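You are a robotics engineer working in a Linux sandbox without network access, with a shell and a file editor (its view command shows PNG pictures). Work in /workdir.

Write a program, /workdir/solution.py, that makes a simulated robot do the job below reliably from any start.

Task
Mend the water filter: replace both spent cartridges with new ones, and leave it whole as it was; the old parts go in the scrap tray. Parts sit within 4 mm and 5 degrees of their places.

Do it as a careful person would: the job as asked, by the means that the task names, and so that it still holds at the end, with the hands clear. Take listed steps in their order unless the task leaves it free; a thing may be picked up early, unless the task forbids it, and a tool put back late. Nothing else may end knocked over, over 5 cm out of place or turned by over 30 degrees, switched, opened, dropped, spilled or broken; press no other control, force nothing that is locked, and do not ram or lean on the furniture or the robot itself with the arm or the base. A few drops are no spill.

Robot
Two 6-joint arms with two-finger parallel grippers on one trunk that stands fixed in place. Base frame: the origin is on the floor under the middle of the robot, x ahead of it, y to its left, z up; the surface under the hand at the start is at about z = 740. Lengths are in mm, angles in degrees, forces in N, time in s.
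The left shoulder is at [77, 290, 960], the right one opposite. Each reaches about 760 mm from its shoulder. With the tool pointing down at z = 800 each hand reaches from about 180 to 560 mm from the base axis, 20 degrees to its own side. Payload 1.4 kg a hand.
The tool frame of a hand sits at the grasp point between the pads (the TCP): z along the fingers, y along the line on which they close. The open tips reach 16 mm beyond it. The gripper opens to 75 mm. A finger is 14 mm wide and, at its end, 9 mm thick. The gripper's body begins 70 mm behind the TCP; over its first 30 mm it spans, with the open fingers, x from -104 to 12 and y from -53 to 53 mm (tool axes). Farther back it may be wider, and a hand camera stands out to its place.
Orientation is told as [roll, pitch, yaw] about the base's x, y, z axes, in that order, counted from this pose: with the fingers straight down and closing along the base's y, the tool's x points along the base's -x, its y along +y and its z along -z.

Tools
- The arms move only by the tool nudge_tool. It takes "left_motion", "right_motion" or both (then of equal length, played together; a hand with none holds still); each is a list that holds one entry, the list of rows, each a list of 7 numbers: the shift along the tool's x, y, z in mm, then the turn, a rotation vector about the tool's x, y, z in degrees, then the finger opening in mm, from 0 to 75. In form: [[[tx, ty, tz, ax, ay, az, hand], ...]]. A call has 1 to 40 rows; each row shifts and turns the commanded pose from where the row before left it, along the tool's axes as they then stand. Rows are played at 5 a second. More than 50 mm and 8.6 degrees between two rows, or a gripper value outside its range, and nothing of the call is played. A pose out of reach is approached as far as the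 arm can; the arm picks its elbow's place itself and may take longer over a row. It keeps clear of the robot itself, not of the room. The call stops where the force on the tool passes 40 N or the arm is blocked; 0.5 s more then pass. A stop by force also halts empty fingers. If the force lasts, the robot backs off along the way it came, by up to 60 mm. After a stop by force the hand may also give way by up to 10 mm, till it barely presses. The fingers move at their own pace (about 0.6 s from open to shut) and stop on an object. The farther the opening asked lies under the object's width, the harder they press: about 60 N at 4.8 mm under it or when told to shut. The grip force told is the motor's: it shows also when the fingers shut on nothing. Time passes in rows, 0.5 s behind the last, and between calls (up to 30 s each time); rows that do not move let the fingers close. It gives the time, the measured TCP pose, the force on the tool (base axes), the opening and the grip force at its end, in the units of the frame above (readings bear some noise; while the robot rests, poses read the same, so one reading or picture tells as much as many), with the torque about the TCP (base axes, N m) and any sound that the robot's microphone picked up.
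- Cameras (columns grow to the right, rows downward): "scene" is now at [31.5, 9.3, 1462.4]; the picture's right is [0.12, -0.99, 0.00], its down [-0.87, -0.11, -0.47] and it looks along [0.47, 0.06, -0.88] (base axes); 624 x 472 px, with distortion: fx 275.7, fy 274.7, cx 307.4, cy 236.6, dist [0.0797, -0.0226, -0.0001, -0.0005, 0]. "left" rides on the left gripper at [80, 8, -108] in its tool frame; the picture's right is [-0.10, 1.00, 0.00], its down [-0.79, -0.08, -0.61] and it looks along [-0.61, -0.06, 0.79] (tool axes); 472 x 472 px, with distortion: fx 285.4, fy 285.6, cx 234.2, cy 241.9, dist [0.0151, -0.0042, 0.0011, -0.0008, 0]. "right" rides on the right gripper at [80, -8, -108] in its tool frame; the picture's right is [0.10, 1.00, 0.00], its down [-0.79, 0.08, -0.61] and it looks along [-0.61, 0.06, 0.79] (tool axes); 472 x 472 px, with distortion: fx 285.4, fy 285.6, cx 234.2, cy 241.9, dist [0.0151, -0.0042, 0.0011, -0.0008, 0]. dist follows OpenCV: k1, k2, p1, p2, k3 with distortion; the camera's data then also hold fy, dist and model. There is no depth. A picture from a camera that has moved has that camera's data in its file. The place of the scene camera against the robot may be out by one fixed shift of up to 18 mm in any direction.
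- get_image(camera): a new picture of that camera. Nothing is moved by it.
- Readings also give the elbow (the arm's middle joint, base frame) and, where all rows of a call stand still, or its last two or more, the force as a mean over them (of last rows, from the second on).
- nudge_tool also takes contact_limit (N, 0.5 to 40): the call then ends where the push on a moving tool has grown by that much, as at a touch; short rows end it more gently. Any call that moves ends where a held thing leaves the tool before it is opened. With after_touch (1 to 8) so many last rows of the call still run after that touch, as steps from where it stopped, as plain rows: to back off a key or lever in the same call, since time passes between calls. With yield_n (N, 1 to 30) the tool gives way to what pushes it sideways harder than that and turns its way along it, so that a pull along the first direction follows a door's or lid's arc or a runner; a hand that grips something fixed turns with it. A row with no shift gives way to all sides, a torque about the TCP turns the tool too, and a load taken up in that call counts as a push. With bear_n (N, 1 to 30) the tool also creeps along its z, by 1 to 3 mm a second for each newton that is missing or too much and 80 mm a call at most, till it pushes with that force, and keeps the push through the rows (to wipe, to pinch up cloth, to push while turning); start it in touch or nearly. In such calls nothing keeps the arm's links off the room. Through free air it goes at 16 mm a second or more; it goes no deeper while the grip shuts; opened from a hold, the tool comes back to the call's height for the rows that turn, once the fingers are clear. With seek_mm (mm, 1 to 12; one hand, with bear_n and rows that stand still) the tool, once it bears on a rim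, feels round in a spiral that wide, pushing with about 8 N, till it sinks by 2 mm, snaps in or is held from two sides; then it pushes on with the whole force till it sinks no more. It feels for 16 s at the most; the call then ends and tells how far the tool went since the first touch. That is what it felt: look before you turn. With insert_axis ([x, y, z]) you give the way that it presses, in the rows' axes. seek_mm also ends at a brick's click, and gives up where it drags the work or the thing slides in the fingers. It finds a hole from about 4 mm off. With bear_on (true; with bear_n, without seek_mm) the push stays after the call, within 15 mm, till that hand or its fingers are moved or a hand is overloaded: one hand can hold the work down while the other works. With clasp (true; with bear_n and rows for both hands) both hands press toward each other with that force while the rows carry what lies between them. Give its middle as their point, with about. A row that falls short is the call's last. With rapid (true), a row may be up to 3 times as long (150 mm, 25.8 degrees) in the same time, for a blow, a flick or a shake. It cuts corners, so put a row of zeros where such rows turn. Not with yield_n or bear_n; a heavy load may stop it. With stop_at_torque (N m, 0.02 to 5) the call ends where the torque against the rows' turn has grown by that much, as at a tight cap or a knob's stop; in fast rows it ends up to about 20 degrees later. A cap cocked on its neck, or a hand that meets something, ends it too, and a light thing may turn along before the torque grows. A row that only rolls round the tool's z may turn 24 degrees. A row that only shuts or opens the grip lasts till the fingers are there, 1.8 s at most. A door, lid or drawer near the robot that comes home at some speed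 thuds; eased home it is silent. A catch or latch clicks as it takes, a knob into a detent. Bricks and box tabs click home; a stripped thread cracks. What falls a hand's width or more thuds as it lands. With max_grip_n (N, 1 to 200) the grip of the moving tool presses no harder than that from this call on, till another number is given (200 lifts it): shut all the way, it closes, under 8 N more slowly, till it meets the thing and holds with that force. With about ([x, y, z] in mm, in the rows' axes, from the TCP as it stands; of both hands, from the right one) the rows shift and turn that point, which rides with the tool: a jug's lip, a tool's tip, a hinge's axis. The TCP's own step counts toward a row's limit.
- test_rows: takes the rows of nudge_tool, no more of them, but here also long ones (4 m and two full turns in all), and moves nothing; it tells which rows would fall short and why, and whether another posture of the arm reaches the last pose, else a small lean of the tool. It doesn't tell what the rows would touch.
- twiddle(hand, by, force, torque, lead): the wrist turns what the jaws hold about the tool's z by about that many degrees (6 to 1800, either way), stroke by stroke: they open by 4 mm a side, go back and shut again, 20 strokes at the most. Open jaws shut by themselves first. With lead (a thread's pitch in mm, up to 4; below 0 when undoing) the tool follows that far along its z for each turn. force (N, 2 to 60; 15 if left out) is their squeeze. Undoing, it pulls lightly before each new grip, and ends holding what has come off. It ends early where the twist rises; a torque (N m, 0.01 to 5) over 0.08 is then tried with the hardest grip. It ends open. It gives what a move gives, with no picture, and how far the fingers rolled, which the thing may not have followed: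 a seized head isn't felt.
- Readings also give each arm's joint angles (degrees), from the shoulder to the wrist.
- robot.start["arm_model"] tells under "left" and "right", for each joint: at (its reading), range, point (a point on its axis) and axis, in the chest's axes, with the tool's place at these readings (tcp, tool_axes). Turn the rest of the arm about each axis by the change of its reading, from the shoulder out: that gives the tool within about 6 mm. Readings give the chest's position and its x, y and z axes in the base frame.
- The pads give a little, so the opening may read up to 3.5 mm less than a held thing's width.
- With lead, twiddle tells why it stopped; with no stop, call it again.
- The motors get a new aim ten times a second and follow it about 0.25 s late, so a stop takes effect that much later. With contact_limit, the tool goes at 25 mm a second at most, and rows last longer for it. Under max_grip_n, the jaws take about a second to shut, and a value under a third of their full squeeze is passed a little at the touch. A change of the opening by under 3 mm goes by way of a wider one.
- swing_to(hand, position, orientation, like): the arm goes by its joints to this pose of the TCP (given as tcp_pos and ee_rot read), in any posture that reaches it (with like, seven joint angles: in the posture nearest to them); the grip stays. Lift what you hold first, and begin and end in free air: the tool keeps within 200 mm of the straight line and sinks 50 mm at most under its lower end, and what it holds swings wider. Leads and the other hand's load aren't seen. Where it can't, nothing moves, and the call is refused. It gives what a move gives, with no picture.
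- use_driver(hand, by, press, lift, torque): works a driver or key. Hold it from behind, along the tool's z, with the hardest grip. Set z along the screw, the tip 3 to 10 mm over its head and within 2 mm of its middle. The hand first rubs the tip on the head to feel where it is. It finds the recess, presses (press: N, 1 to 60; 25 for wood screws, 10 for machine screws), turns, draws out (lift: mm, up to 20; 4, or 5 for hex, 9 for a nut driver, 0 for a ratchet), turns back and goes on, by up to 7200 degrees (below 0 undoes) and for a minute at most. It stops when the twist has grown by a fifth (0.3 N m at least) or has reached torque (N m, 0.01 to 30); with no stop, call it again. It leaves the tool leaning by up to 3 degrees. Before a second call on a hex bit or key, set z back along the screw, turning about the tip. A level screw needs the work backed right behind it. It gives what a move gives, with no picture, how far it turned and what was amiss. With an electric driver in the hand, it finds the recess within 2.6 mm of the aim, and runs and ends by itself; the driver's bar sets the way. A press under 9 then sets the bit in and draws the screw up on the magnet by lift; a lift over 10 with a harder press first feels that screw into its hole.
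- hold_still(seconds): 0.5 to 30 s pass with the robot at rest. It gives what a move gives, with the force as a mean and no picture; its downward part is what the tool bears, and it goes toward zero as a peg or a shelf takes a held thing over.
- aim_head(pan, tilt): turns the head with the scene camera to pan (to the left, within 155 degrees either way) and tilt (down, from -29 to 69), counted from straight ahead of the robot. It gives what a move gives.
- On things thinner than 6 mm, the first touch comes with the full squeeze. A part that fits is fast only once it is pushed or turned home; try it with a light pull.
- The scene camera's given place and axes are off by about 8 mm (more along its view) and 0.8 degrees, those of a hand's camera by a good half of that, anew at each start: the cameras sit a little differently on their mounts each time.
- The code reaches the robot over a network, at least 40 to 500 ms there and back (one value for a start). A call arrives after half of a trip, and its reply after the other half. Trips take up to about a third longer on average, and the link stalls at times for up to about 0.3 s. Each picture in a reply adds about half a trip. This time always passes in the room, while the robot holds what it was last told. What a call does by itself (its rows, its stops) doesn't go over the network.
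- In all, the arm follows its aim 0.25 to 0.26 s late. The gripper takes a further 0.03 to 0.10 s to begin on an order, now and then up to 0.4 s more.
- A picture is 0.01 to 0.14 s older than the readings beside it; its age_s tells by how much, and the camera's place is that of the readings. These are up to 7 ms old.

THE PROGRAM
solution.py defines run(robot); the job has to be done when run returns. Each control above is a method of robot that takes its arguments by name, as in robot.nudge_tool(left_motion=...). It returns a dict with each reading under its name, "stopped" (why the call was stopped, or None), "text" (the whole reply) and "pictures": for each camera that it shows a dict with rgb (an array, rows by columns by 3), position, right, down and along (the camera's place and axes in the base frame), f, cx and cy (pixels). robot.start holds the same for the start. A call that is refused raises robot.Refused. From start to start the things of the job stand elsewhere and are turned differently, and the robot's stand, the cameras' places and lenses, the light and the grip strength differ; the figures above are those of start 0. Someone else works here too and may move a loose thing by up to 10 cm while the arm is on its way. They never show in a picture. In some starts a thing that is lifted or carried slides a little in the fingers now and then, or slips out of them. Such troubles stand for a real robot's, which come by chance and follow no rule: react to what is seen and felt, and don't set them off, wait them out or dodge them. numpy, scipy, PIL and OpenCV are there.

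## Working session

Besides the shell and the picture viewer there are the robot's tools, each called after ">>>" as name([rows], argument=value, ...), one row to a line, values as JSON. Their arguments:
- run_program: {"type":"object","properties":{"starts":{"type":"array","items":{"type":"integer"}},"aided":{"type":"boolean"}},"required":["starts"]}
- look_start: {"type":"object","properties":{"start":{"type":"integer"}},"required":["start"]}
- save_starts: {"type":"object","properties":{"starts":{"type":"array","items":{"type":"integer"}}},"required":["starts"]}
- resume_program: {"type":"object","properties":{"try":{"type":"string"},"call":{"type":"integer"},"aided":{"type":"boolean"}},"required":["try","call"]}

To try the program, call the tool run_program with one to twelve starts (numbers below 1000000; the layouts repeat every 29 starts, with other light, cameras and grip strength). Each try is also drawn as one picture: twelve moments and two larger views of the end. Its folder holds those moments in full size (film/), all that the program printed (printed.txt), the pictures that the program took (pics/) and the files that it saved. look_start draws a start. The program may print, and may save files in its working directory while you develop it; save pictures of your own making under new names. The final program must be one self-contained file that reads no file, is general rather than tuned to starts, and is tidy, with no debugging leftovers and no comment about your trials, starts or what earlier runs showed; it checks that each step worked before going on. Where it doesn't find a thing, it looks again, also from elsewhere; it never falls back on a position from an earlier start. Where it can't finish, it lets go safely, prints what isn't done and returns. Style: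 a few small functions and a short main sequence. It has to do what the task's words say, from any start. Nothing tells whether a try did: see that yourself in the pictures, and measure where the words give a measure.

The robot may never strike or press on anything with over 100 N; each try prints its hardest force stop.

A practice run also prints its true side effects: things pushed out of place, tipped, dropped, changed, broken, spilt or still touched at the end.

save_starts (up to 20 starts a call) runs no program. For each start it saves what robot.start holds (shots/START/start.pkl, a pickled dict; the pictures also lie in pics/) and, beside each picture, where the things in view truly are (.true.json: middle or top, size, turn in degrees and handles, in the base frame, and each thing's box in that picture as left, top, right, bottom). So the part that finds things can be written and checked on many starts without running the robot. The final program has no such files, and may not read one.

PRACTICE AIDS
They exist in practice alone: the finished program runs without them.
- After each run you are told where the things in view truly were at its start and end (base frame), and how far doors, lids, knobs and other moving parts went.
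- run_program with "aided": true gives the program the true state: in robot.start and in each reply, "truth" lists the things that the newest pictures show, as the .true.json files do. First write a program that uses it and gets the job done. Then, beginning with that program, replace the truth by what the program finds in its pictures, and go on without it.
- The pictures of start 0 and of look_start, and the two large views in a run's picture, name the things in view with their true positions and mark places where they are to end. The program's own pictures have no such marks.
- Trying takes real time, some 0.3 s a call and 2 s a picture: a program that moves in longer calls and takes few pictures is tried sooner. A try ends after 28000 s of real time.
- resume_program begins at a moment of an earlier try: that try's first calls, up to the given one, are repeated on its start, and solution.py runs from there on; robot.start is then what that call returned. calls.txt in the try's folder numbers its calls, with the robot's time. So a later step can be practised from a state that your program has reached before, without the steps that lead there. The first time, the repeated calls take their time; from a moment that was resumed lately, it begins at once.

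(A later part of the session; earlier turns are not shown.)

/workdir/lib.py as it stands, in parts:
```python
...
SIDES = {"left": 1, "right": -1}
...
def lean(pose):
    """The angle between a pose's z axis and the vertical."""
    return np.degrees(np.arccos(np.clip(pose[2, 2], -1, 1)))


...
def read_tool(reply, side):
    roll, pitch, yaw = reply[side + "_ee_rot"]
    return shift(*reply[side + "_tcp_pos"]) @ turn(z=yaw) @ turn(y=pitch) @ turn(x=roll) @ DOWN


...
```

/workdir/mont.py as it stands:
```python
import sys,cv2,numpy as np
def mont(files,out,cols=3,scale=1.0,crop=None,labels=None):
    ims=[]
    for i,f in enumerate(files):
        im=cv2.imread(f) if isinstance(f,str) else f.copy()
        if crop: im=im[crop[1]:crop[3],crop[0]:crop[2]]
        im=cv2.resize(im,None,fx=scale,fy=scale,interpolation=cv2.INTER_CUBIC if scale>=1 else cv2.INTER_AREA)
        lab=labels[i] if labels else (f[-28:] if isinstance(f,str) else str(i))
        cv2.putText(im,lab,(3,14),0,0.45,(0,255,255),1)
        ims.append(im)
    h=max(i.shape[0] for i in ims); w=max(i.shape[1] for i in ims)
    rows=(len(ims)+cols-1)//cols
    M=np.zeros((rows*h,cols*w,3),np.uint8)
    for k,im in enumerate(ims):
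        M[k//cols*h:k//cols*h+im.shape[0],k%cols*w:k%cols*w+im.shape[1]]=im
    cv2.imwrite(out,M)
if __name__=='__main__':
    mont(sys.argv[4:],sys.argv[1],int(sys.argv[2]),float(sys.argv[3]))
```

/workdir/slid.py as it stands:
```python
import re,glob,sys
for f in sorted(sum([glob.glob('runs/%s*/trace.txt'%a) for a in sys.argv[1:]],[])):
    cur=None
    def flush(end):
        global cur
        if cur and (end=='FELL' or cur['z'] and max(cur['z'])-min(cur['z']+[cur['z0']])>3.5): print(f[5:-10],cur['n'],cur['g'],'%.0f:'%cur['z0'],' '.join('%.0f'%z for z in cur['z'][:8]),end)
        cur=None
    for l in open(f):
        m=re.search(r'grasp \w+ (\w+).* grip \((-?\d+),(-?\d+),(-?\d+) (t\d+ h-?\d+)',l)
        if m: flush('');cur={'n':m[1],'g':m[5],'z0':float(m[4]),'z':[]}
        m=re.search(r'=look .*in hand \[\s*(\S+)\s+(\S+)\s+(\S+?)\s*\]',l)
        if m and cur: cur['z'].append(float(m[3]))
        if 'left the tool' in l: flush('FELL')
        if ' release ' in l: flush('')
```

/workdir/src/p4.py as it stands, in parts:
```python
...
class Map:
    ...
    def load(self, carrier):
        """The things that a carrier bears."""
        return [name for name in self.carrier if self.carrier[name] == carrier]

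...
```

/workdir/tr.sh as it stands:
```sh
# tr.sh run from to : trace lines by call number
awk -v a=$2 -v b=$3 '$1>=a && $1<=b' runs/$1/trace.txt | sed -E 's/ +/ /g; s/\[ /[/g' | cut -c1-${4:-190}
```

>>> run_program(starts=[146,192,135,133,107,45,55,125,104,89,138,145], aided=true)

```text
start 146: the program ran to its end; ended at 307 s after 149 calls; force stops 0; side effects: none; picture: runs/041_start146/film.png
truly, at the start (base frame, mm): water filter middle [487.0, 25.0, 828.0], turned -103.0 degrees; filter hood middle [497.0, 45.0, 839.0], turned -103.0 degrees; fresh cartridge middle [422.0, 289.0, 794.0], turned 37.0 degrees; fresh cartridge middle [565.0, 150.0, 762.0], turned 48.0 degrees; spent cartridge middle [505.0, 81.0, 825.0], turned -103.0 degrees; spent cartridge middle [489.0, 9.0, 825.0], turned -103.0 degrees; filter scrap top [485.0, -190.0, 744.0], turned -90.0 degrees; cartridge holder middle [525.0, 250.0, 751.0], turned -114.0 degrees; scrap tray middle [485.0, -190.0, 755.0], turned -90.0 degrees; filter leaflet middle [712.0, 28.0, 873.0], turned -92.0 degrees
truly, at the end (base frame, mm): water filter middle [487.0, 25.0, 828.0], turned -103.0 degrees; filter hood middle [531.0, -555.0, 809.0], turned -119.0 degrees; fresh cartridge middle [422.0, 289.0, 794.0], turned 37.0 degrees; fresh cartridge middle [571.0, 162.0, 762.0], turned 45.0 degrees; spent cartridge middle [610.0, 73.0, 776.0], turned 73.0 degrees; spent cartridge middle [426.0, -177.0, 766.0], turned 178.0 degrees; filter scrap top [485.0, -189.0, 744.0], turned -90.0 degrees; scrap tray middle [485.0, -189.0, 755.0], turned -90.0 degrees; cartridge holder middle [525.0, 250.0, 751.0], turned -114.0 degrees
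Gave up: no hand can take spent 2. Not done: scrap the second spent cartridge, fit the first new cartridge, fit the second new cartridge, put the hood back, check the tray.
93 the right arm was stopped; 102 no hand can take spent 2; 108 no hand can take spent 2; 114 no hand can take spent 2; 120 no hand can take spent 2; 126 no hand can take spent 2; 132 no hand can take spent 2; 138 no hand can take spent 2; 144 no hand can take spent 2;
calls 150 t 306.8 cpu 71

start 192: the program ran to its end; ended at 514 s after 263 calls; force stops 0; side effects: none; picture: runs/041_start192/film.png
truly, at the start (base frame, mm): water filter middle [380.0, -48.0, 828.0], turned -91.0 degrees; filter hood middle [385.0, -27.0, 839.0], turned -91.0 degrees; fresh cartridge middle [399.0, 174.0, 762.0], turned -123.0 degrees; fresh cartridge middle [280.0, -12.0, 794.0], turned 9.0 degrees; spent cartridge middle [386.0, 10.0, 825.0], turned -91.0 degrees; spent cartridge middle [385.0, -64.0, 825.0], turned -91.0 degrees; filter scrap top [335.0, -240.0, 744.0], turned -90.0 degrees; scrap tray middle [335.0, -240.0, 755.0], turned -90.0 degrees; cartridge holder middle [308.0, 179.0, 751.0], turned -98.0 degrees; filter leaflet middle [567.0, -64.0, 873.0], turned -90.0 degrees
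truly, at the end (base frame, mm): water filter middle [380.0, -48.0, 828.0], turned -91.0 degrees; filter hood middle [385.0, -26.0, 839.0], turned -91.0 degrees; fresh cartridge middle [386.0, 10.0, 825.0], turned -135.0 degrees; fresh cartridge middle [383.0, -64.0, 825.0], turned 7.0 degrees; spent cartridge middle [289.0, -227.0, 766.0], turned 179.0 degrees; spent cartridge middle [373.0, -227.0, 766.0], turned -179.0 degrees; filter scrap top [335.0, -239.0, 744.0], turned -90.0 degrees; scrap tray middle [335.0, -239.0, 755.0], turned -90.0 degrees; cartridge holder middle [308.0, 179.0, 751.0], turned -98.0 degrees; door lever middle [692.0, 512.0, 1021.0], turned to -0.0 degrees (shut 0.0, open 40.0)
truly, parts that move: door lever turns from 0 (shut) to 40 (open) degrees: -0 at the start, -0 to -0 on the way, -0 at the end

calls 264 t 513.6 cpu 93

start 135: the program ran to its end; ended at 715 s after 370 calls; force stops 0; side effects: none; picture: runs/041_start135/film.png
truly, at the start (base frame, mm): water filter middle [436.0, -8.0, 828.0], turned -111.0 degrees; filter hood middle [448.0, 10.0, 839.0], turned -111.0 degrees; fresh cartridge middle [406.0, 241.0, 794.0], turned -30.0 degrees; fresh cartridge middle [365.0, 164.0, 794.0], turned -57.0 degrees; spent cartridge middle [461.0, 45.0, 825.0], turned -111.0 degrees; spent cartridge middle [435.0, -24.0, 825.0], turned -111.0 degrees; filter scrap top [435.0, -240.0, 744.0], turned -90.0 degrees; cartridge holder middle [470.0, 200.0, 751.0], turned -90.0 degrees; scrap tray middle [435.0, -240.0, 755.0], turned -90.0 degrees; filter leaflet middle [664.0, -15.0, 873.0], turned -90.0 degrees
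truly, at the end (base frame, mm): water filter middle [436.0, -8.0, 828.0], turned -111.0 degrees; filter hood middle [447.0, 11.0, 839.0], turned -111.0 degrees; fresh cartridge middle [435.0, -24.0, 825.0], turned -64.0 degrees; fresh cartridge middle [461.0, 45.0, 825.0], turned -32.0 degrees; spent cartridge middle [446.0, -233.0, 766.0], turned 180.0 degrees; spent cartridge middle [384.0, -225.0, 766.0], turned 0.0 degrees; filter scrap top [435.0, -238.0, 744.0], turned -91.0 degrees; scrap tray middle [435.0, -238.0, 755.0], turned -91.0 degrees; cartridge holder middle [470.0, 200.0, 751.0], turned -90.0 degrees
228 the right arm was stopped; 246 the right arm was stopped; 266 the right arm was stopped; 293 the right arm was stopped; 319 the right arm was stopped;
calls 371 t 715.0 cpu 105

start 133: the program ran to its end; ended at 516 s after 247 calls; force stops 0; side effects: none; picture: runs/041_start133/film.png
truly, at the start (base frame, mm): water filter middle [482.0, -112.0, 828.0], turned -63.0 degrees; filter hood middle [476.0, -90.0, 839.0], turned -63.0 degrees; fresh cartridge middle [427.0, 63.0, 794.0], turned 111.0 degrees; fresh cartridge middle [442.0, 138.0, 794.0], turned 174.0 degrees; spent cartridge middle [460.0, -57.0, 825.0], turned -63.0 degrees; spent cartridge middle [493.0, -124.0, 825.0], turned -63.0 degrees; filter scrap top [485.0, -340.0, 744.0], turned -90.0 degrees; scrap tray middle [485.0, -340.0, 755.0], turned -90.0 degrees; filter leaflet middle [714.0, -99.0, 873.0], turned -91.0 degrees
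truly, at the end (base frame, mm): water filter middle [481.0, -112.0, 828.0], turned -63.0 degrees; filter hood middle [475.0, -90.0, 839.0], turned -62.0 degrees; fresh cartridge middle [458.0, -58.0, 825.0], turned 106.0 degrees; fresh cartridge middle [492.0, -124.0, 825.0], turned 99.0 degrees; spent cartridge middle [531.0, -349.0, 766.0], turned 179.0 degrees; spent cartridge middle [427.0, -327.0, 766.0], turned 0.0 degrees; filter scrap top [485.0, -340.0, 744.0], turned -90.0 degrees; scrap tray middle [485.0, -340.0, 755.0], turned -90.0 degrees

calls 248 t 516.1 cpu 88

start 107: the program ran to its end; ended at 560 s after 257 calls; force stops 0; side effects: none; picture: runs/041_start107/film.png
truly, at the start (base frame, mm): water filter middle [349.0, -59.0, 828.0], turned -96.0 degrees; filter hood middle [356.0, -38.0, 839.0], turned -96.0 degrees; fresh cartridge middle [409.0, 164.0, 762.0], turned 132.0 degrees; fresh cartridge middle [232.0, 15.0, 794.0], turned -4.0 degrees; spent cartridge middle [360.0, -1.0, 825.0], turned -96.0 degrees; spent cartridge middle [352.0, -75.0, 825.0], turned -96.0 degrees; filter scrap top [335.0, -290.0, 744.0], turned -90.0 degrees; scrap tray middle [335.0, -290.0, 755.0], turned -90.0 degrees; filter leaflet middle [551.0, -56.0, 873.0], turned -84.0 degrees; cartridge holder middle [334.0, 153.0, 751.0], turned -92.0 degrees; door lever middle [692.0, 462.0, 1021.0], turned to -0.0 degrees (shut 0.0, open 40.0)
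truly, at the end (base frame, mm): water filter middle [349.0, -59.0, 828.0], turned -96.0 degrees; filter hood middle [355.0, -38.0, 839.0], turned -96.0 degrees; fresh cartridge middle [359.0, -2.0, 825.0], turned 54.0 degrees; fresh cartridge middle [352.0, -75.0, 825.0], turned 33.0 degrees; spent cartridge middle [379.0, -284.0, 766.0], turned -180.0 degrees; spent cartridge middle [277.0, -276.0, 766.0], turned 179.0 degrees; filter scrap top [335.0, -289.0, 744.0], turned -90.0 degrees; scrap tray middle [335.0, -289.0, 755.0], turned -90.0 degrees; cartridge holder middle [332.0, 153.0, 751.0], turned -92.0 degrees; door lever middle [692.0, 462.0, 1021.0], turned to -0.0 degrees (shut 0.0, open 40.0)
truly, parts that move: door lever turns from 0 (shut) to 40 (open) degrees: -0 at the start, -0 to -0 on the way, -0 at the end

calls 258 t 559.4 cpu 93

start 45: the program ran to its end; ended at 491 s after 252 calls; force stops 0; side effects: none; picture: runs/041_start45/film.png
truly, at the start (base frame, mm): water filter middle [414.0, -6.0, 828.0], turned -89.0 degrees; filter hood middle [418.0, 16.0, 839.0], turned -89.0 degrees; fresh cartridge middle [584.0, 217.0, 794.0], turned 177.0 degrees; fresh cartridge middle [364.0, 166.0, 794.0], turned 162.0 degrees; spent cartridge middle [417.0, 53.0, 825.0], turned -89.0 degrees; spent cartridge middle [419.0, -21.0, 825.0], turned -89.0 degrees; filter scrap top [435.0, -240.0, 744.0], turned -90.0 degrees; scrap tray middle [435.0, -240.0, 755.0], turned -90.0 degrees; cartridge holder middle [470.0, 200.0, 751.0], turned -90.0 degrees; filter leaflet middle [651.0, -76.0, 873.0], turned -93.0 degrees
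truly, at the end (base frame, mm): water filter middle [414.0, -6.0, 828.0], turned -89.0 degrees; filter hood middle [417.0, 17.0, 839.0], turned -89.0 degrees; fresh cartridge middle [416.0, 53.0, 825.0], turned 147.0 degrees; fresh cartridge middle [418.0, -22.0, 825.0], turned 164.0 degrees; spent cartridge middle [486.0, -234.0, 766.0], turned 180.0 degrees; spent cartridge middle [382.0, -227.0, 766.0], turned 179.0 degrees; filter scrap top [435.0, -240.0, 744.0], turned -90.0 degrees; scrap tray middle [435.0, -240.0, 755.0], turned -90.0 degrees; cartridge holder middle [470.0, 200.0, 751.0], turned -90.0 degrees
truly, parts that move: door lever turns from 0 (shut) to 40 (open) degrees: -0 at the start, -0 to -0 on the way, -0 at the end

calls 253 t 490.9 cpu 88

start 55: the program ran to its end; ended at 485 s after 251 calls; force stops 0; side effects: none; picture: runs/041_start55/film.png
truly, at the start (base frame, mm): water filter middle [401.0, 67.0, 828.0], turned -77.0 degrees; filter hood middle [400.0, 89.0, 839.0], turned -77.0 degrees; fresh cartridge middle [364.0, 349.0, 794.0], turned -55.0 degrees; fresh cartridge middle [587.0, 353.0, 794.0], turned 111.0 degrees; spent cartridge middle [392.0, 125.0, 825.0], turned -77.0 degrees; spent cartridge middle [409.0, 52.0, 825.0], turned -77.0 degrees; filter scrap top [385.0, -140.0, 744.0], turned -90.0 degrees; cartridge holder middle [420.0, 300.0, 751.0], turned -90.0 degrees; scrap tray middle [385.0, -140.0, 755.0], turned -90.0 degrees; filter leaflet middle [606.0, 96.0, 873.0], turned -90.0 degrees
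truly, at the end (base frame, mm): water filter middle [401.0, 67.0, 828.0], turned -77.0 degrees; filter hood middle [400.0, 89.0, 839.0], turned -78.0 degrees; fresh cartridge middle [408.0, 53.0, 825.0], turned -177.0 degrees; fresh cartridge middle [392.0, 125.0, 825.0], turned 93.0 degrees; spent cartridge middle [335.0, -126.0, 766.0], turned -180.0 degrees; spent cartridge middle [437.0, -126.0, 766.0], turned 1.0 degrees; filter scrap top [385.0, -138.0, 744.0], turned -90.0 degrees; cartridge holder middle [420.0, 300.0, 751.0], turned -90.0 degrees; scrap tray middle [385.0, -138.0, 755.0], turned -90.0 degrees
truly, parts that move: door lever turns from 0 (shut) to 40 (open) degrees: -0 at the start, -0 to -0 on the way, -0 at the end

calls 252 t 484.9 cpu 87

start 125: the program ran to its end; ended at 552 s after 276 calls; force stops 0; side effects: none; picture: runs/041_start125/film.png
truly, at the start (base frame, mm): water filter middle [447.0, -35.0, 828.0], turned -87.0 degrees; filter hood middle [450.0, -14.0, 839.0], turned -87.0 degrees; fresh cartridge middle [385.0, 252.0, 794.0], turned 60.0 degrees; fresh cartridge middle [382.0, 172.0, 794.0], turned 141.0 degrees; spent cartridge middle [448.0, 23.0, 825.0], turned -87.0 degrees; spent cartridge middle [452.0, -51.0, 825.0], turned -87.0 degrees; filter scrap top [435.0, -240.0, 744.0], turned -90.0 degrees; scrap tray middle [435.0, -240.0, 755.0], turned -90.0 degrees; cartridge holder middle [470.0, 200.0, 751.0], turned -90.0 degrees; filter leaflet middle [649.0, 31.0, 873.0], turned -88.0 degrees
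truly, at the end (base frame, mm): water filter middle [447.0, -35.0, 828.0], turned -87.0 degrees; filter hood middle [451.0, -13.0, 839.0], turned -87.0 degrees; fresh cartridge middle [448.0, 23.0, 825.0], turned 60.0 degrees; fresh cartridge middle [452.0, -51.0, 825.0], turned 81.0 degrees; spent cartridge middle [489.0, -248.0, 766.0], turned -180.0 degrees; spent cartridge middle [377.0, -228.0, 766.0], turned 178.0 degrees; filter scrap top [435.0, -240.0, 744.0], turned -90.0 degrees; scrap tray middle [435.0, -240.0, 755.0], turned -90.0 degrees; cartridge holder middle [470.0, 200.0, 751.0], turned -90.0 degrees

calls 277 t 552.0 cpu 86

start 104: the program ran to its end; ended at 493 s after 254 calls; force stops 0; side effects: none; picture: runs/041_start104/film.png
truly, at the start (base frame, mm): water filter middle [482.0, -112.0, 828.0], turned -63.0 degrees; filter hood middle [476.0, -90.0, 839.0], turned -63.0 degrees; fresh cartridge middle [427.0, 63.0, 794.0], turned 111.0 degrees; fresh cartridge middle [442.0, 138.0, 794.0], turned 174.0 degrees; spent cartridge middle [460.0, -57.0, 825.0], turned -63.0 degrees; spent cartridge middle [493.0, -124.0, 825.0], turned -63.0 degrees; filter scrap top [485.0, -340.0, 744.0], turned -90.0 degrees; scrap tray middle [485.0, -340.0, 755.0], turned -90.0 degrees; filter leaflet middle [714.0, -99.0, 873.0], turned -91.0 degrees; cartridge holder middle [520.0, 100.0, 751.0], turned -90.0 degrees
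truly, at the end (base frame, mm): water filter middle [482.0, -112.0, 828.0], turned -63.0 degrees; filter hood middle [475.0, -91.0, 839.0], turned -63.0 degrees; fresh cartridge middle [492.0, -124.0, 825.0], turned 60.0 degrees; fresh cartridge middle [459.0, -57.0, 825.0], turned 156.0 degrees; spent cartridge middle [537.0, -352.0, 766.0], turned 0.0 degrees; spent cartridge middle [432.0, -329.0, 766.0], turned 179.0 degrees; filter scrap top [485.0, -340.0, 744.0], turned -90.0 degrees; scrap tray middle [485.0, -340.0, 755.0], turned -90.0 degrees

calls 255 t 493.1 cpu 91

start 89: the program ran to its end; ended at 565 s after 289 calls; force stops 0; side effects: none; picture: runs/041_start89/film.png
truly, at the start (base frame, mm): water filter middle [377.0, -20.0, 828.0], turned -82.0 degrees; filter hood middle [379.0, 2.0, 839.0], turned -82.0 degrees; fresh cartridge middle [527.0, 249.0, 794.0], turned 38.0 degrees; fresh cartridge middle [487.0, 276.0, 762.0], turned 120.0 degrees; spent cartridge middle [374.0, 39.0, 825.0], turned -82.0 degrees; spent cartridge middle [383.0, -34.0, 825.0], turned -82.0 degrees; filter scrap top [385.0, -240.0, 744.0], turned -90.0 degrees; scrap tray middle [385.0, -240.0, 755.0], turned -90.0 degrees; filter leaflet middle [613.0, -16.0, 873.0], turned -91.0 degrees; cartridge holder middle [401.0, 203.0, 751.0], turned -88.0 degrees
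truly, at the end (base frame, mm): water filter middle [377.0, -20.0, 828.0], turned -82.0 degrees; filter hood middle [379.0, 2.0, 839.0], turned -83.0 degrees; fresh cartridge middle [383.0, -34.0, 825.0], turned -28.0 degrees; fresh cartridge middle [374.0, 38.0, 825.0], turned -14.0 degrees; spent cartridge middle [332.0, -227.0, 766.0], turned 180.0 degrees; spent cartridge middle [420.0, -228.0, 766.0], turned 178.0 degrees; filter scrap top [385.0, -240.0, 744.0], turned -90.0 degrees; scrap tray middle [385.0, -240.0, 755.0], turned -90.0 degrees; cartridge holder middle [401.0, 203.0, 751.0], turned -88.0 degrees
truly, parts that move: door lever turns from 0 (shut) to 40 (open) degrees: -0 at the start, -0 to -0 on the way, -0 at the end

calls 290 t 565.1 cpu 96

start 138: the program ran to its end; ended at 572 s after 261 calls; force stops 0; side effects: none; picture: runs/041_start138/film.png
truly, at the start (base frame, mm): water filter middle [505.0, 62.0, 828.0], turned -88.0 degrees; filter hood middle [509.0, 84.0, 839.0], turned -88.0 degrees; fresh cartridge middle [605.0, 329.0, 782.0], turned 56.0 degrees; fresh cartridge middle [437.0, 240.0, 794.0], turned 48.0 degrees; spent cartridge middle [507.0, 121.0, 825.0], turned -88.0 degrees; spent cartridge middle [510.0, 47.0, 825.0], turned -88.0 degrees; filter scrap top [485.0, -140.0, 744.0], turned -90.0 degrees; scrap tray middle [485.0, -140.0, 755.0], turned -90.0 degrees; cartridge holder middle [520.0, 300.0, 751.0], turned -90.0 degrees
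truly, at the end (base frame, mm): water filter middle [501.0, 61.0, 828.0], turned -86.0 degrees; filter hood middle [506.0, 83.0, 839.0], turned -86.0 degrees; fresh cartridge middle [501.0, 119.0, 825.0], turned -28.0 degrees; fresh cartridge middle [507.0, 46.0, 825.0], turned -8.0 degrees; spent cartridge middle [490.0, -95.0, 766.0], turned -90.0 degrees; spent cartridge middle [464.0, -155.0, 766.0], turned -88.0 degrees; filter scrap top [485.0, -140.0, 744.0], turned -90.0 degrees; cartridge holder middle [520.0, 300.0, 751.0], turned -90.0 degrees

calls 262 t 572.1 cpu 86

start 145: the program ran to its end; ended at 536 s after 266 calls; force stops 0; side effects: none; picture: runs/041_start145/film.png
truly, at the start (base frame, mm): water filter middle [383.0, -38.0, 828.0], turned -104.0 degrees; filter hood middle [393.0, -18.0, 839.0], turned -104.0 degrees; fresh cartridge middle [320.0, 189.0, 794.0], turned -78.0 degrees; fresh cartridge middle [357.0, 279.0, 762.0], turned 52.0 degrees; spent cartridge middle [401.0, 18.0, 825.0], turned -104.0 degrees; spent cartridge middle [384.0, -54.0, 825.0], turned -104.0 degrees; filter scrap top [385.0, -240.0, 744.0], turned -90.0 degrees; scrap tray middle [385.0, -240.0, 755.0], turned -90.0 degrees; cartridge holder middle [437.0, 180.0, 751.0], turned -87.0 degrees; filter leaflet middle [602.0, -38.0, 873.0], turned -94.0 degrees
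truly, at the end (base frame, mm): water filter middle [383.0, -38.0, 828.0], turned -104.0 degrees; filter hood middle [392.0, -17.0, 839.0], turned -103.0 degrees; fresh cartridge middle [384.0, -54.0, 825.0], turned -78.0 degrees; fresh cartridge middle [401.0, 18.0, 826.0], turned -126.0 degrees; spent cartridge middle [395.0, -231.0, 766.0], turned 2.0 degrees; spent cartridge middle [439.0, -226.0, 766.0], turned 2.0 degrees; filter scrap top [385.0, -239.0, 744.0], turned -89.0 degrees; scrap tray middle [385.0, -239.0, 755.0], turned -89.0 degrees; cartridge holder middle [437.0, 180.0, 751.0], turned -87.0 degrees

calls 267 t 535.5 cpu 96
```

```bash
cd /workdir; cp -r src old/src_041; f(){ sh tr.sh $1 $2 $3 170 | grep -v -E '=settle|=jaws|=push'; echo; }; f 041_start146 80 110;  f 041_start135 215 335 | grep -E 'grasp|!!|in hand|=look.*hod'; python3 -c "
import cv2,numpy as np,glob
f=sorted(glob.glob('runs/041_start146/ov/*.jpg'));print(f[-10:])
a=[cv2.imread(x) for x in f[-9:-6]]
cv2.imwrite('v/a.png',np.hstack(a))"
```

```text
 81 187 =look right fir let hor fr1 fr2 ERR 
 82 190 =move (482,63,883 t35 h31) r miss [-1.8 0.2 1.1] [0. 0.1 0.2] F[1 1 0] w61.9
 86 194 =look right fir let hor fr1 ERR 
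 87 197 =move (499,74,854 t35 h31) r miss [-2. -0.8 -2.3] [0.2 0.4 -0. ] F[-5 -4 -1] w61.9
 90 202 !! None pop 
 90 202 =move (499,74,880 t35 h31) r miss [1.3 0.6 -2. ] [-0.1 -0.3 0. ] F[0 1 -2] w43.0
 91 205 =move (499,74,910 t35 h31) r miss [0.4 0.5 -4.5] [0.1 0.1 -0. ] F[1 1 -2] w42.4
 92 205 =look right sp2(0,-0,-35|2)[in hand [-2.7 -0.2 18.9] l2] let hor ERR 
 93 210 !! stopped in row 9 (right hand): the held thing left the tool; the commanded pose is now the measured one None 
 93 210 TROUBLE the right arm was stopped
 93 210 recover 
 99 217 scrap spent 2
100 222 =travel (250,-420,1040 t10 h-30) r miss [0.4 0.6 3.6] [0.4 -1.2 -0. ] F[-1 2 0] w62.1
101 226 =travel (449,112,1020 t25 h-26) l miss [-2.5 -0.5 -0.9] [0.2 0.2 0. ] F[-2 1 -2] w75.2
102 226 =look left fir sp2(101,20,-70|88) try let ERR spent2(-2,-6,-1|-0) tray(-5,-1,-0|-1)
102 226 pick spent 2
102 226 TROUBLE no hand can take spent 2
102 226 recover 
106 234 scrap spent 2
107 237 =travel (549,127,948 t25 h-20) l miss [-1.2 -1. 1.9] [0.1 -0.2 0. ] F[-9 3 -4] w75.2
108 237 =look left fir sp2(-1,3,3|1) let ERR spent2(-4,-3,1|-1) leaflet(-1,-4,1|-1)
108 237 pick spent 2
108 237 TROUBLE no hand can take spent 2
108 237 recover 

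216 452 =look right hod ERR 
220 457 =look right hod ERR 
228 473 !! stopped in row 7 (right hand): the held thing left the tool; the commanded pose is now the measured one None 
236 483 =look right hod(8,-24,-2|4) ERR hood(-5,4,2|0)
236 483 grasp right hood (542,-592,882 t39 h-30) grip (4,-0,140 t40 h180)
240 491 =look right hod(2,-4,-1|0) ERR 
242 494 =look right hod ERR 
246 503 !! stopped in row 8 (right hand): the held thing left the tool; the commanded pose is now the measured one None 
254 514 =look right hod(-7,4,-1|3) ERR 
254 514 grasp right hood (550,-599,881 t49 h-30) grip (5,-0,139 t50 h180)
258 522 =look right hod ERR 
260 525 =look right hod ERR 
266 536 !! stopped in row 7 (right hand): the held thing left the tool; the commanded pose is now the measured one None 
274 547 =look right hod(-13,7,-2|4) ERR 
274 547 grasp right hood (554,-604,882 t50 h-30) grip (5,-0,139 t50 h180)
278 553 =look right hod ERR 
282 559 =look right hod ERR 
293 579 !! stopped in row 7 (right hand): the held thing left the tool; the commanded pose is now the measured one None 
301 590 =look right hod(12,3,-3|4) ERR hood(-4,-1,2|0)
301 590 grasp right hood (584,-610,881 t50 h-31) grip (5,-0,139 t50 h180)
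305 598 =look right hod(2,-0,-1|0) ERR 
308 602 =look right hod ERR 
318 620 =look right hod(1,0,-1|0)[in hand [5.3 0.7 140.9] l1] ERR 
319 624 !! stopped in row 6 (right hand): the held thing left the tool; the commanded pose is now the measured one None 
328 637 =look right hod(23,-8,-3|3) ERR hood(-6,-2,1|-1)
328 637 grasp right hood (554,-572,881 t40 h-39) grip (4,-0,140 t40 h180)
332 644 =look right hod(2,1,0|0) ERR 
334 647 =look right hod ERR 
['runs/041_start146/ov/086.jpg', 'runs/041_start146/ov/092.jpg', 'runs/041_start146/ov/102.jpg', 'runs/041_start146/ov/108.jpg', 'runs/041_start146/ov/114.jpg', 'runs/041_start146/ov/120.jpg', 'runs/041_start146/ov/126.jpg', 'runs/041_start146/ov/132.jpg', 'runs/041_start146/ov/138.jpg', 'runs/041_start146/ov/144.jpg']
```

View /workdir/v/a.png

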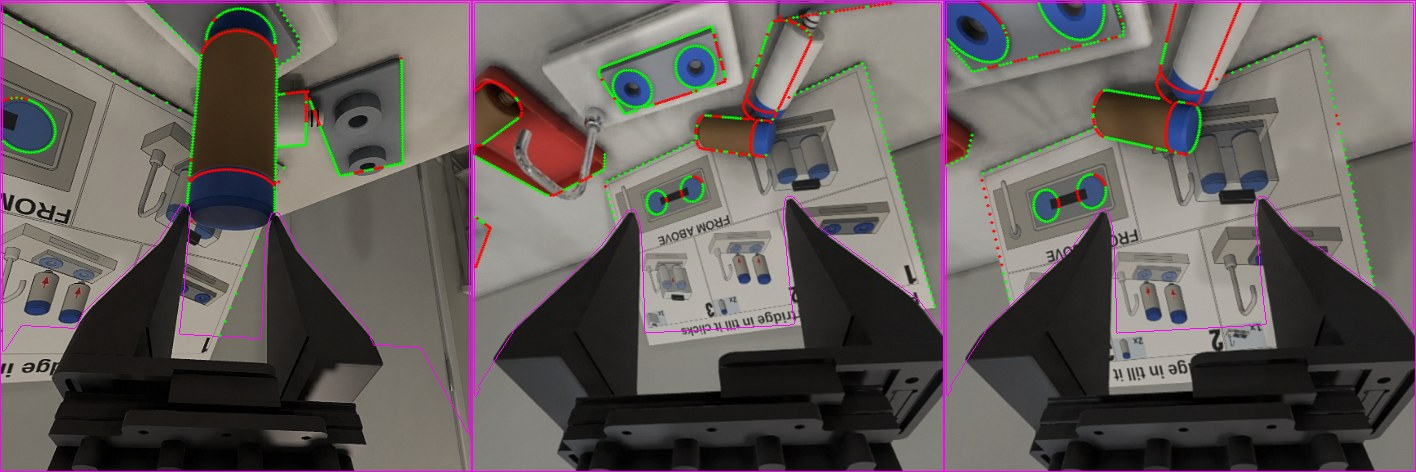

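```bash
cd /workdir && cat > lf.py <<'E'
"""hood lifts: grip, depth, slides"""
from off import *
import glob
rows=[]
for d in sorted(sum([glob.glob('runs/%s*'%a) for a in sys.argv[1:]],[])):
    try: L=pickle.load(open(d+'/log.pkl','rb'))
    except Exception: continue
    for s in SIDES:
        cur=None
        for k,(n,kw,r) in enumerate(L):
            if n!='nudge_tool' or s+'_motion' not in kw or 'truth' not in r: continue
            shut=kw[s+'_motion'][0][-1][6]==0;w=r[s+'_width'];T=read_tool(r,s)
            h=[t for t in r['truth'] if t['name']=='filter hood']
            if cur is None and shut and h and (abs(w-13)<3 or abs(w-59)<3): cur=dict(k=k,w=w,F=r[s+'_finger_force'],z=T[2,3]-h[0]['centre'][2],z0=T[2,3],s=[],tilt=180-lean(T))
            elif cur and (not shut or w<5 or r['stopped']):
                rows.append((d[5:],cur,'FELL@%d+%.0f'%(k-cur['k'],T[2,3]-cur['z0']) if shut else ''));cur=None
            elif cur and h: cur['s'].append(T[2,3]-h[0]['centre'][2]-cur['z'])
bad={r[0].split('start')[1] for r in rows if r[2] or r[1]['s'] and max(r[1]['s'][:3])>6}
for w in (13,59):
    X=[r for r in rows if abs(r[1]['w']-w)<3];print(w,len(X),'fell',sum(bool(r[2]) for r in X),'| in troubled starts',len([r for r in X if r[0].split('start')[1] in bad]))
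for d,c,e in rows:
    if e or abs(c['w']-13)<3: print(d,c['k'],'w%.1f F%.0f t%.0f'%(c['w'],c['F'],c['tilt']),np.round(c['s'][:3]),e)
E
python3 lf.py 02 03 04 | cut -c1-100
```

```text
13 28 fell 7 | in troubled starts 17
59 286 fell 13 | in troubled starts 118
020_start45 28 w59.3 F59 t41 [1. 0.] FELL@4+29
020_start48 27 w13.3 F58 t41 [ 2.  0. -2.] FELL@7+-13
020_start49 28 w59.4 F55 t30 [1.] FELL@2+76
021_start55 31 w59.3 F54 t44 [2.] FELL@2+79
024_start74 203 w59.1 F59 t40 [] FELL@1+43
025_start55 208 w59.5 F54 t44 [] FELL@1+39
030_start107 65 w13.1 F56 t28 [ 0.  1. -1.] 
032_start123 32 w13.4 F54 t39 [ 1.  1. -2.] 
032_start123 221 w13.1 F54 t37 [ 1.  1. 10.] 
032_start125 216 w59.3 F53 t40 [ 2.  1. 15.] FELL@12+122
032_start128 213 w58.8 F60 t51 [2.] FELL@2+75
033_start133 26 w59.2 F51 t30 [1. 1.] FELL@4+36
033_start135 32 w13.0 F58 t42 [2. 1.] FELL@4+34
033_start141 29 w13.3 F53 t28 [ 1.  0. -2.] 
033_start141 219 w13.4 F54 t27 [-0.  0.  2.] 
034_start133 84 w59.2 F51 t29 [] FELL@1+30
037_start135 28 w13.2 F57 t42 [1. 0. 0.] 
038_start145 29 w13.0 F60 t30 [ 0. -0. -1.] 
038_start145 231 w13.2 F60 t30 [1. 0. 1.] 
038_start145 318 w13.0 F60 t29 [ 1.  1. -1.] 
039_start170 30 w13.2 F54 t28 [1. 1. 8.] 
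039_start170 228 w13.1 F54 t27 [0. 1. 2.] 
039_start171 28 w59.0 F54 t44 [2.] FELL@2+102
039_start172 27 w59.3 F54 t33 [ 2.  1. 13.] FELL@9+-13
039_start172 226 w59.2 F54 t33 [1.] FELL@2+64
039_start174 24 w13.1 F60 t30 [1. 1. 1.] 
039_start174 248 w13.0 F60 t31 [1. 1. 0.] 
039_start176 285 w59.2 F53 t34 [] FELL@1+38
039_start181 27 w13.2 F54 t38 [ 1.  1. -2.] 
039_start181 209 w13.1 F54 t37 [1. 1. 9.] 
040_start193 27 w13.4 F58 t41 [2. 1. 0.] 
040_start193 214 w13.3 F58 t40 [1. 1. 2.] 
041_start135 27 w12.7 F58 t41 [2. 1. 1.] 
041_start135 226 w13.3 F58 t40 [1.] FELL@2+68
041_start135 244 w13.2 F58 t41 [2.] FELL@2+64
041_start135 265 w13.4 F58 t50 [] FELL@1+45
041_start135 291 w13.1 F58 t51 [1.] FELL@2+76
041_start135 312 w12.9 F58 t51 [ 2.  1. -0.] FELL@7+26
041_start135 337 w13.0 F58 t40 [1. 2. 2.] 
041_start145 26 w13.1 F60 t30 [1. 0. 1.] 
041_start145 228 w13.2 F60 t31 [2. 1. 1.] 
```

```bash
cd /workdir && grep -E 'grasp|in hand' runs/041_start135/trace.txt | sed -E 's/ +/ /g; s/.*grasp (\w+) (\w+).*/\n\2/; s/.*in hand \[ ?([-0-9.]+) ([-0-9.]+) ([-0-9.]+).*/\1,\3/' | tr '\n' ' ' | fold -w 200; echo; python3 slid.py 039 040 041 | grep -v -E ': -5[0-9] -5|: -48 -48' | cut -c1-100
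```

```text
 hood 5.4,141.3 5.3,141.3  spent -1.8,-12.8 -1.6,-13.1 -1.6,-12.9 -1.5,-13.3 -1.1,-13.8  spent -1.6,-15.7 -2.2,-13.4 -2.3,-12.7 -2.3,-13.7  fresh -1.8,-15.9 -1.4,-16.1 -1.7,-15.9 -1.2,-16.2 -1.4,-16.1
 -1.,-16.2 -1.2,-16.1  fresh -0.8,-15.1 -0.9,-15. -1.4,-14.7 -1.4,-14.8 -1.5,-14.9 -1.5,-14.6 -1.5,-14.6  hood  hood  hood  hood  hood 5.3,140.9  hood 3.8,142.2 3.7,142.3 3.8,142.4 3.8,142.4 3.7,142.4
 3.6,142.3 3.6,142.4 3.5,142.3 
039_start170 hood t30 h180 141: 140 150 150 
039_start171 hood t40 h90 140:  FELL
039_start171 hood t40 h90 140: 140 146 146 
039_start171 hood t40 h90 140: 147 156 157 156 156 156 156 155 
039_start172 hood t30 h90 141: 141 156 156 FELL
039_start172 hood t30 h90 141:  FELL
039_start174 fresh t15 h0 -15: -46 -46 -15 -15 -15 -15 -15 -15 
039_start175 fresh t125 h0 -54:  FELL
039_start176 spent t15 h0 -15: 18 18 19 18 18 
039_start176 spent t35 h0 -15: -14 -11 -11 -12 -12 
039_start176 fresh t110 h0 -53:  FELL
039_start176 hood t30 h90 141:  FELL
039_start178 hood t60 h90 138: 140 146 146 
039_start178 spent t55 h0 -16: -17 -11 -11 -12 -12 
039_start178 fresh t35 h0 -15: -12 -12 -11 -12 -12 -13 -12 
039_start181 hood t40 h180 140: 139 144 144 144 144 144 144 144 
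040_start186 spent t25 h0 -15: -5 -4 -4 -4 -4 
040_start186 fresh t45 h0 -15: -2 1 2 2 2 2 2 
040_start187 hood t30 h90 141: 142 148 147 148 147 148 147 148 
040_start192 spent t25 h0 -15: 7 9 9 9 9 
040_start192 fresh t35 h0 -15: 8 8 8 8 8 8 8 
040_start192 fresh t110 h0 -53:  FELL
041_start104 hood t30 h90 141: 141 141 146 
041_start104 fresh t35 h0 -15: 6 7 7 7 7 7 7 
041_start104 hood t30 h90 141: 142 148 147 148 148 148 148 
041_start107 hood t30 h90 141: 142 148 148 
041_start107 fresh t35 h0 -15: 6 6 7 6 7 6 6 
041_start125 hood t40 h90 140: 140 147 147 
041_start133 fresh t35 h0 -15: -16 -10 -10 -11 -11 -10 -10 
041_start133 hood t30 h90 141: 141 143 144 143 144 143 144 144 
041_start135 hood t40 h180 140:  FELL
041_start135 hood t40 h180 140:  FELL
041_start135 hood t50 h180 139:  FELL
041_start135 hood t50 h180 139:  FELL
041_start135 hood t50 h180 139: 141 FELL
041_start138 hood t60 h90 138: 138 138 138 138 138 138 138 149 
041_start145 fresh t15 h0 -15: -47 -47 -14 -14 -15 -14 -14 -14 
041_start146 spent t35 h0 -15: 19 FELL
041_start192 hood t30 h90 141: 143 146 147 
041_start192 spent t25 h0 -15: -16 -12 -12 -12 -11 
041_start192 hood t30 h90 141: 140 146 146 146 146 146 146 146 
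041_start45 hood t40 h90 140: 141 145 145 
041_start45 hood t40 h90 140: 140 148 148 148 147 148 148 148 
041_start89 hood t30 h90 141: 142 147 147 
041_start89 hood t30 h90 141: 141 152 154 153 153 152 153 152 
```

```bash
cd /workdir; ls; wc -l lib.py src/*.py
```

```text
__pycache__
b.sh
ba2.pkl
bench.py
build.sh
carry.py
dev.py
dev_solution.py
e.py
ed.py
f3.sh
fin.py
fuzz.py
fuzz2.py
fuzz3.py
g1.py
hb.py
hb.sh
ins.py
jump.py
lay.py
lf.py
lib.py
lie.py
lie2.py
lie3.py
mont.py
mv.py
off.py
old
pics
q.py
r1.py
r2.py
r3.py
res_solution.py
rs.py
rs2.py
rs3.py
rt0.py
rt1.py
rt2.py
rt3.py
rt4.py
runs
s1.py
s2.py
s3.py
shots
show_truth.py
shp.py
sim.py
sim.sh
sim2.py
slid.py
solution.py
src
start0
sv.py
t1.py
t3.py
t4.py
tr.sh
unseen.py
v
  1675 lib.py
   140 src/p1.py
   125 src/p2.py
   164 src/p3.py
   160 src/p4.py
   249 src/p5.py
   103 src/p6.py
   126 src/p7.py
   386 src/p8.py
   222 src/p9.py
  3350 total
```

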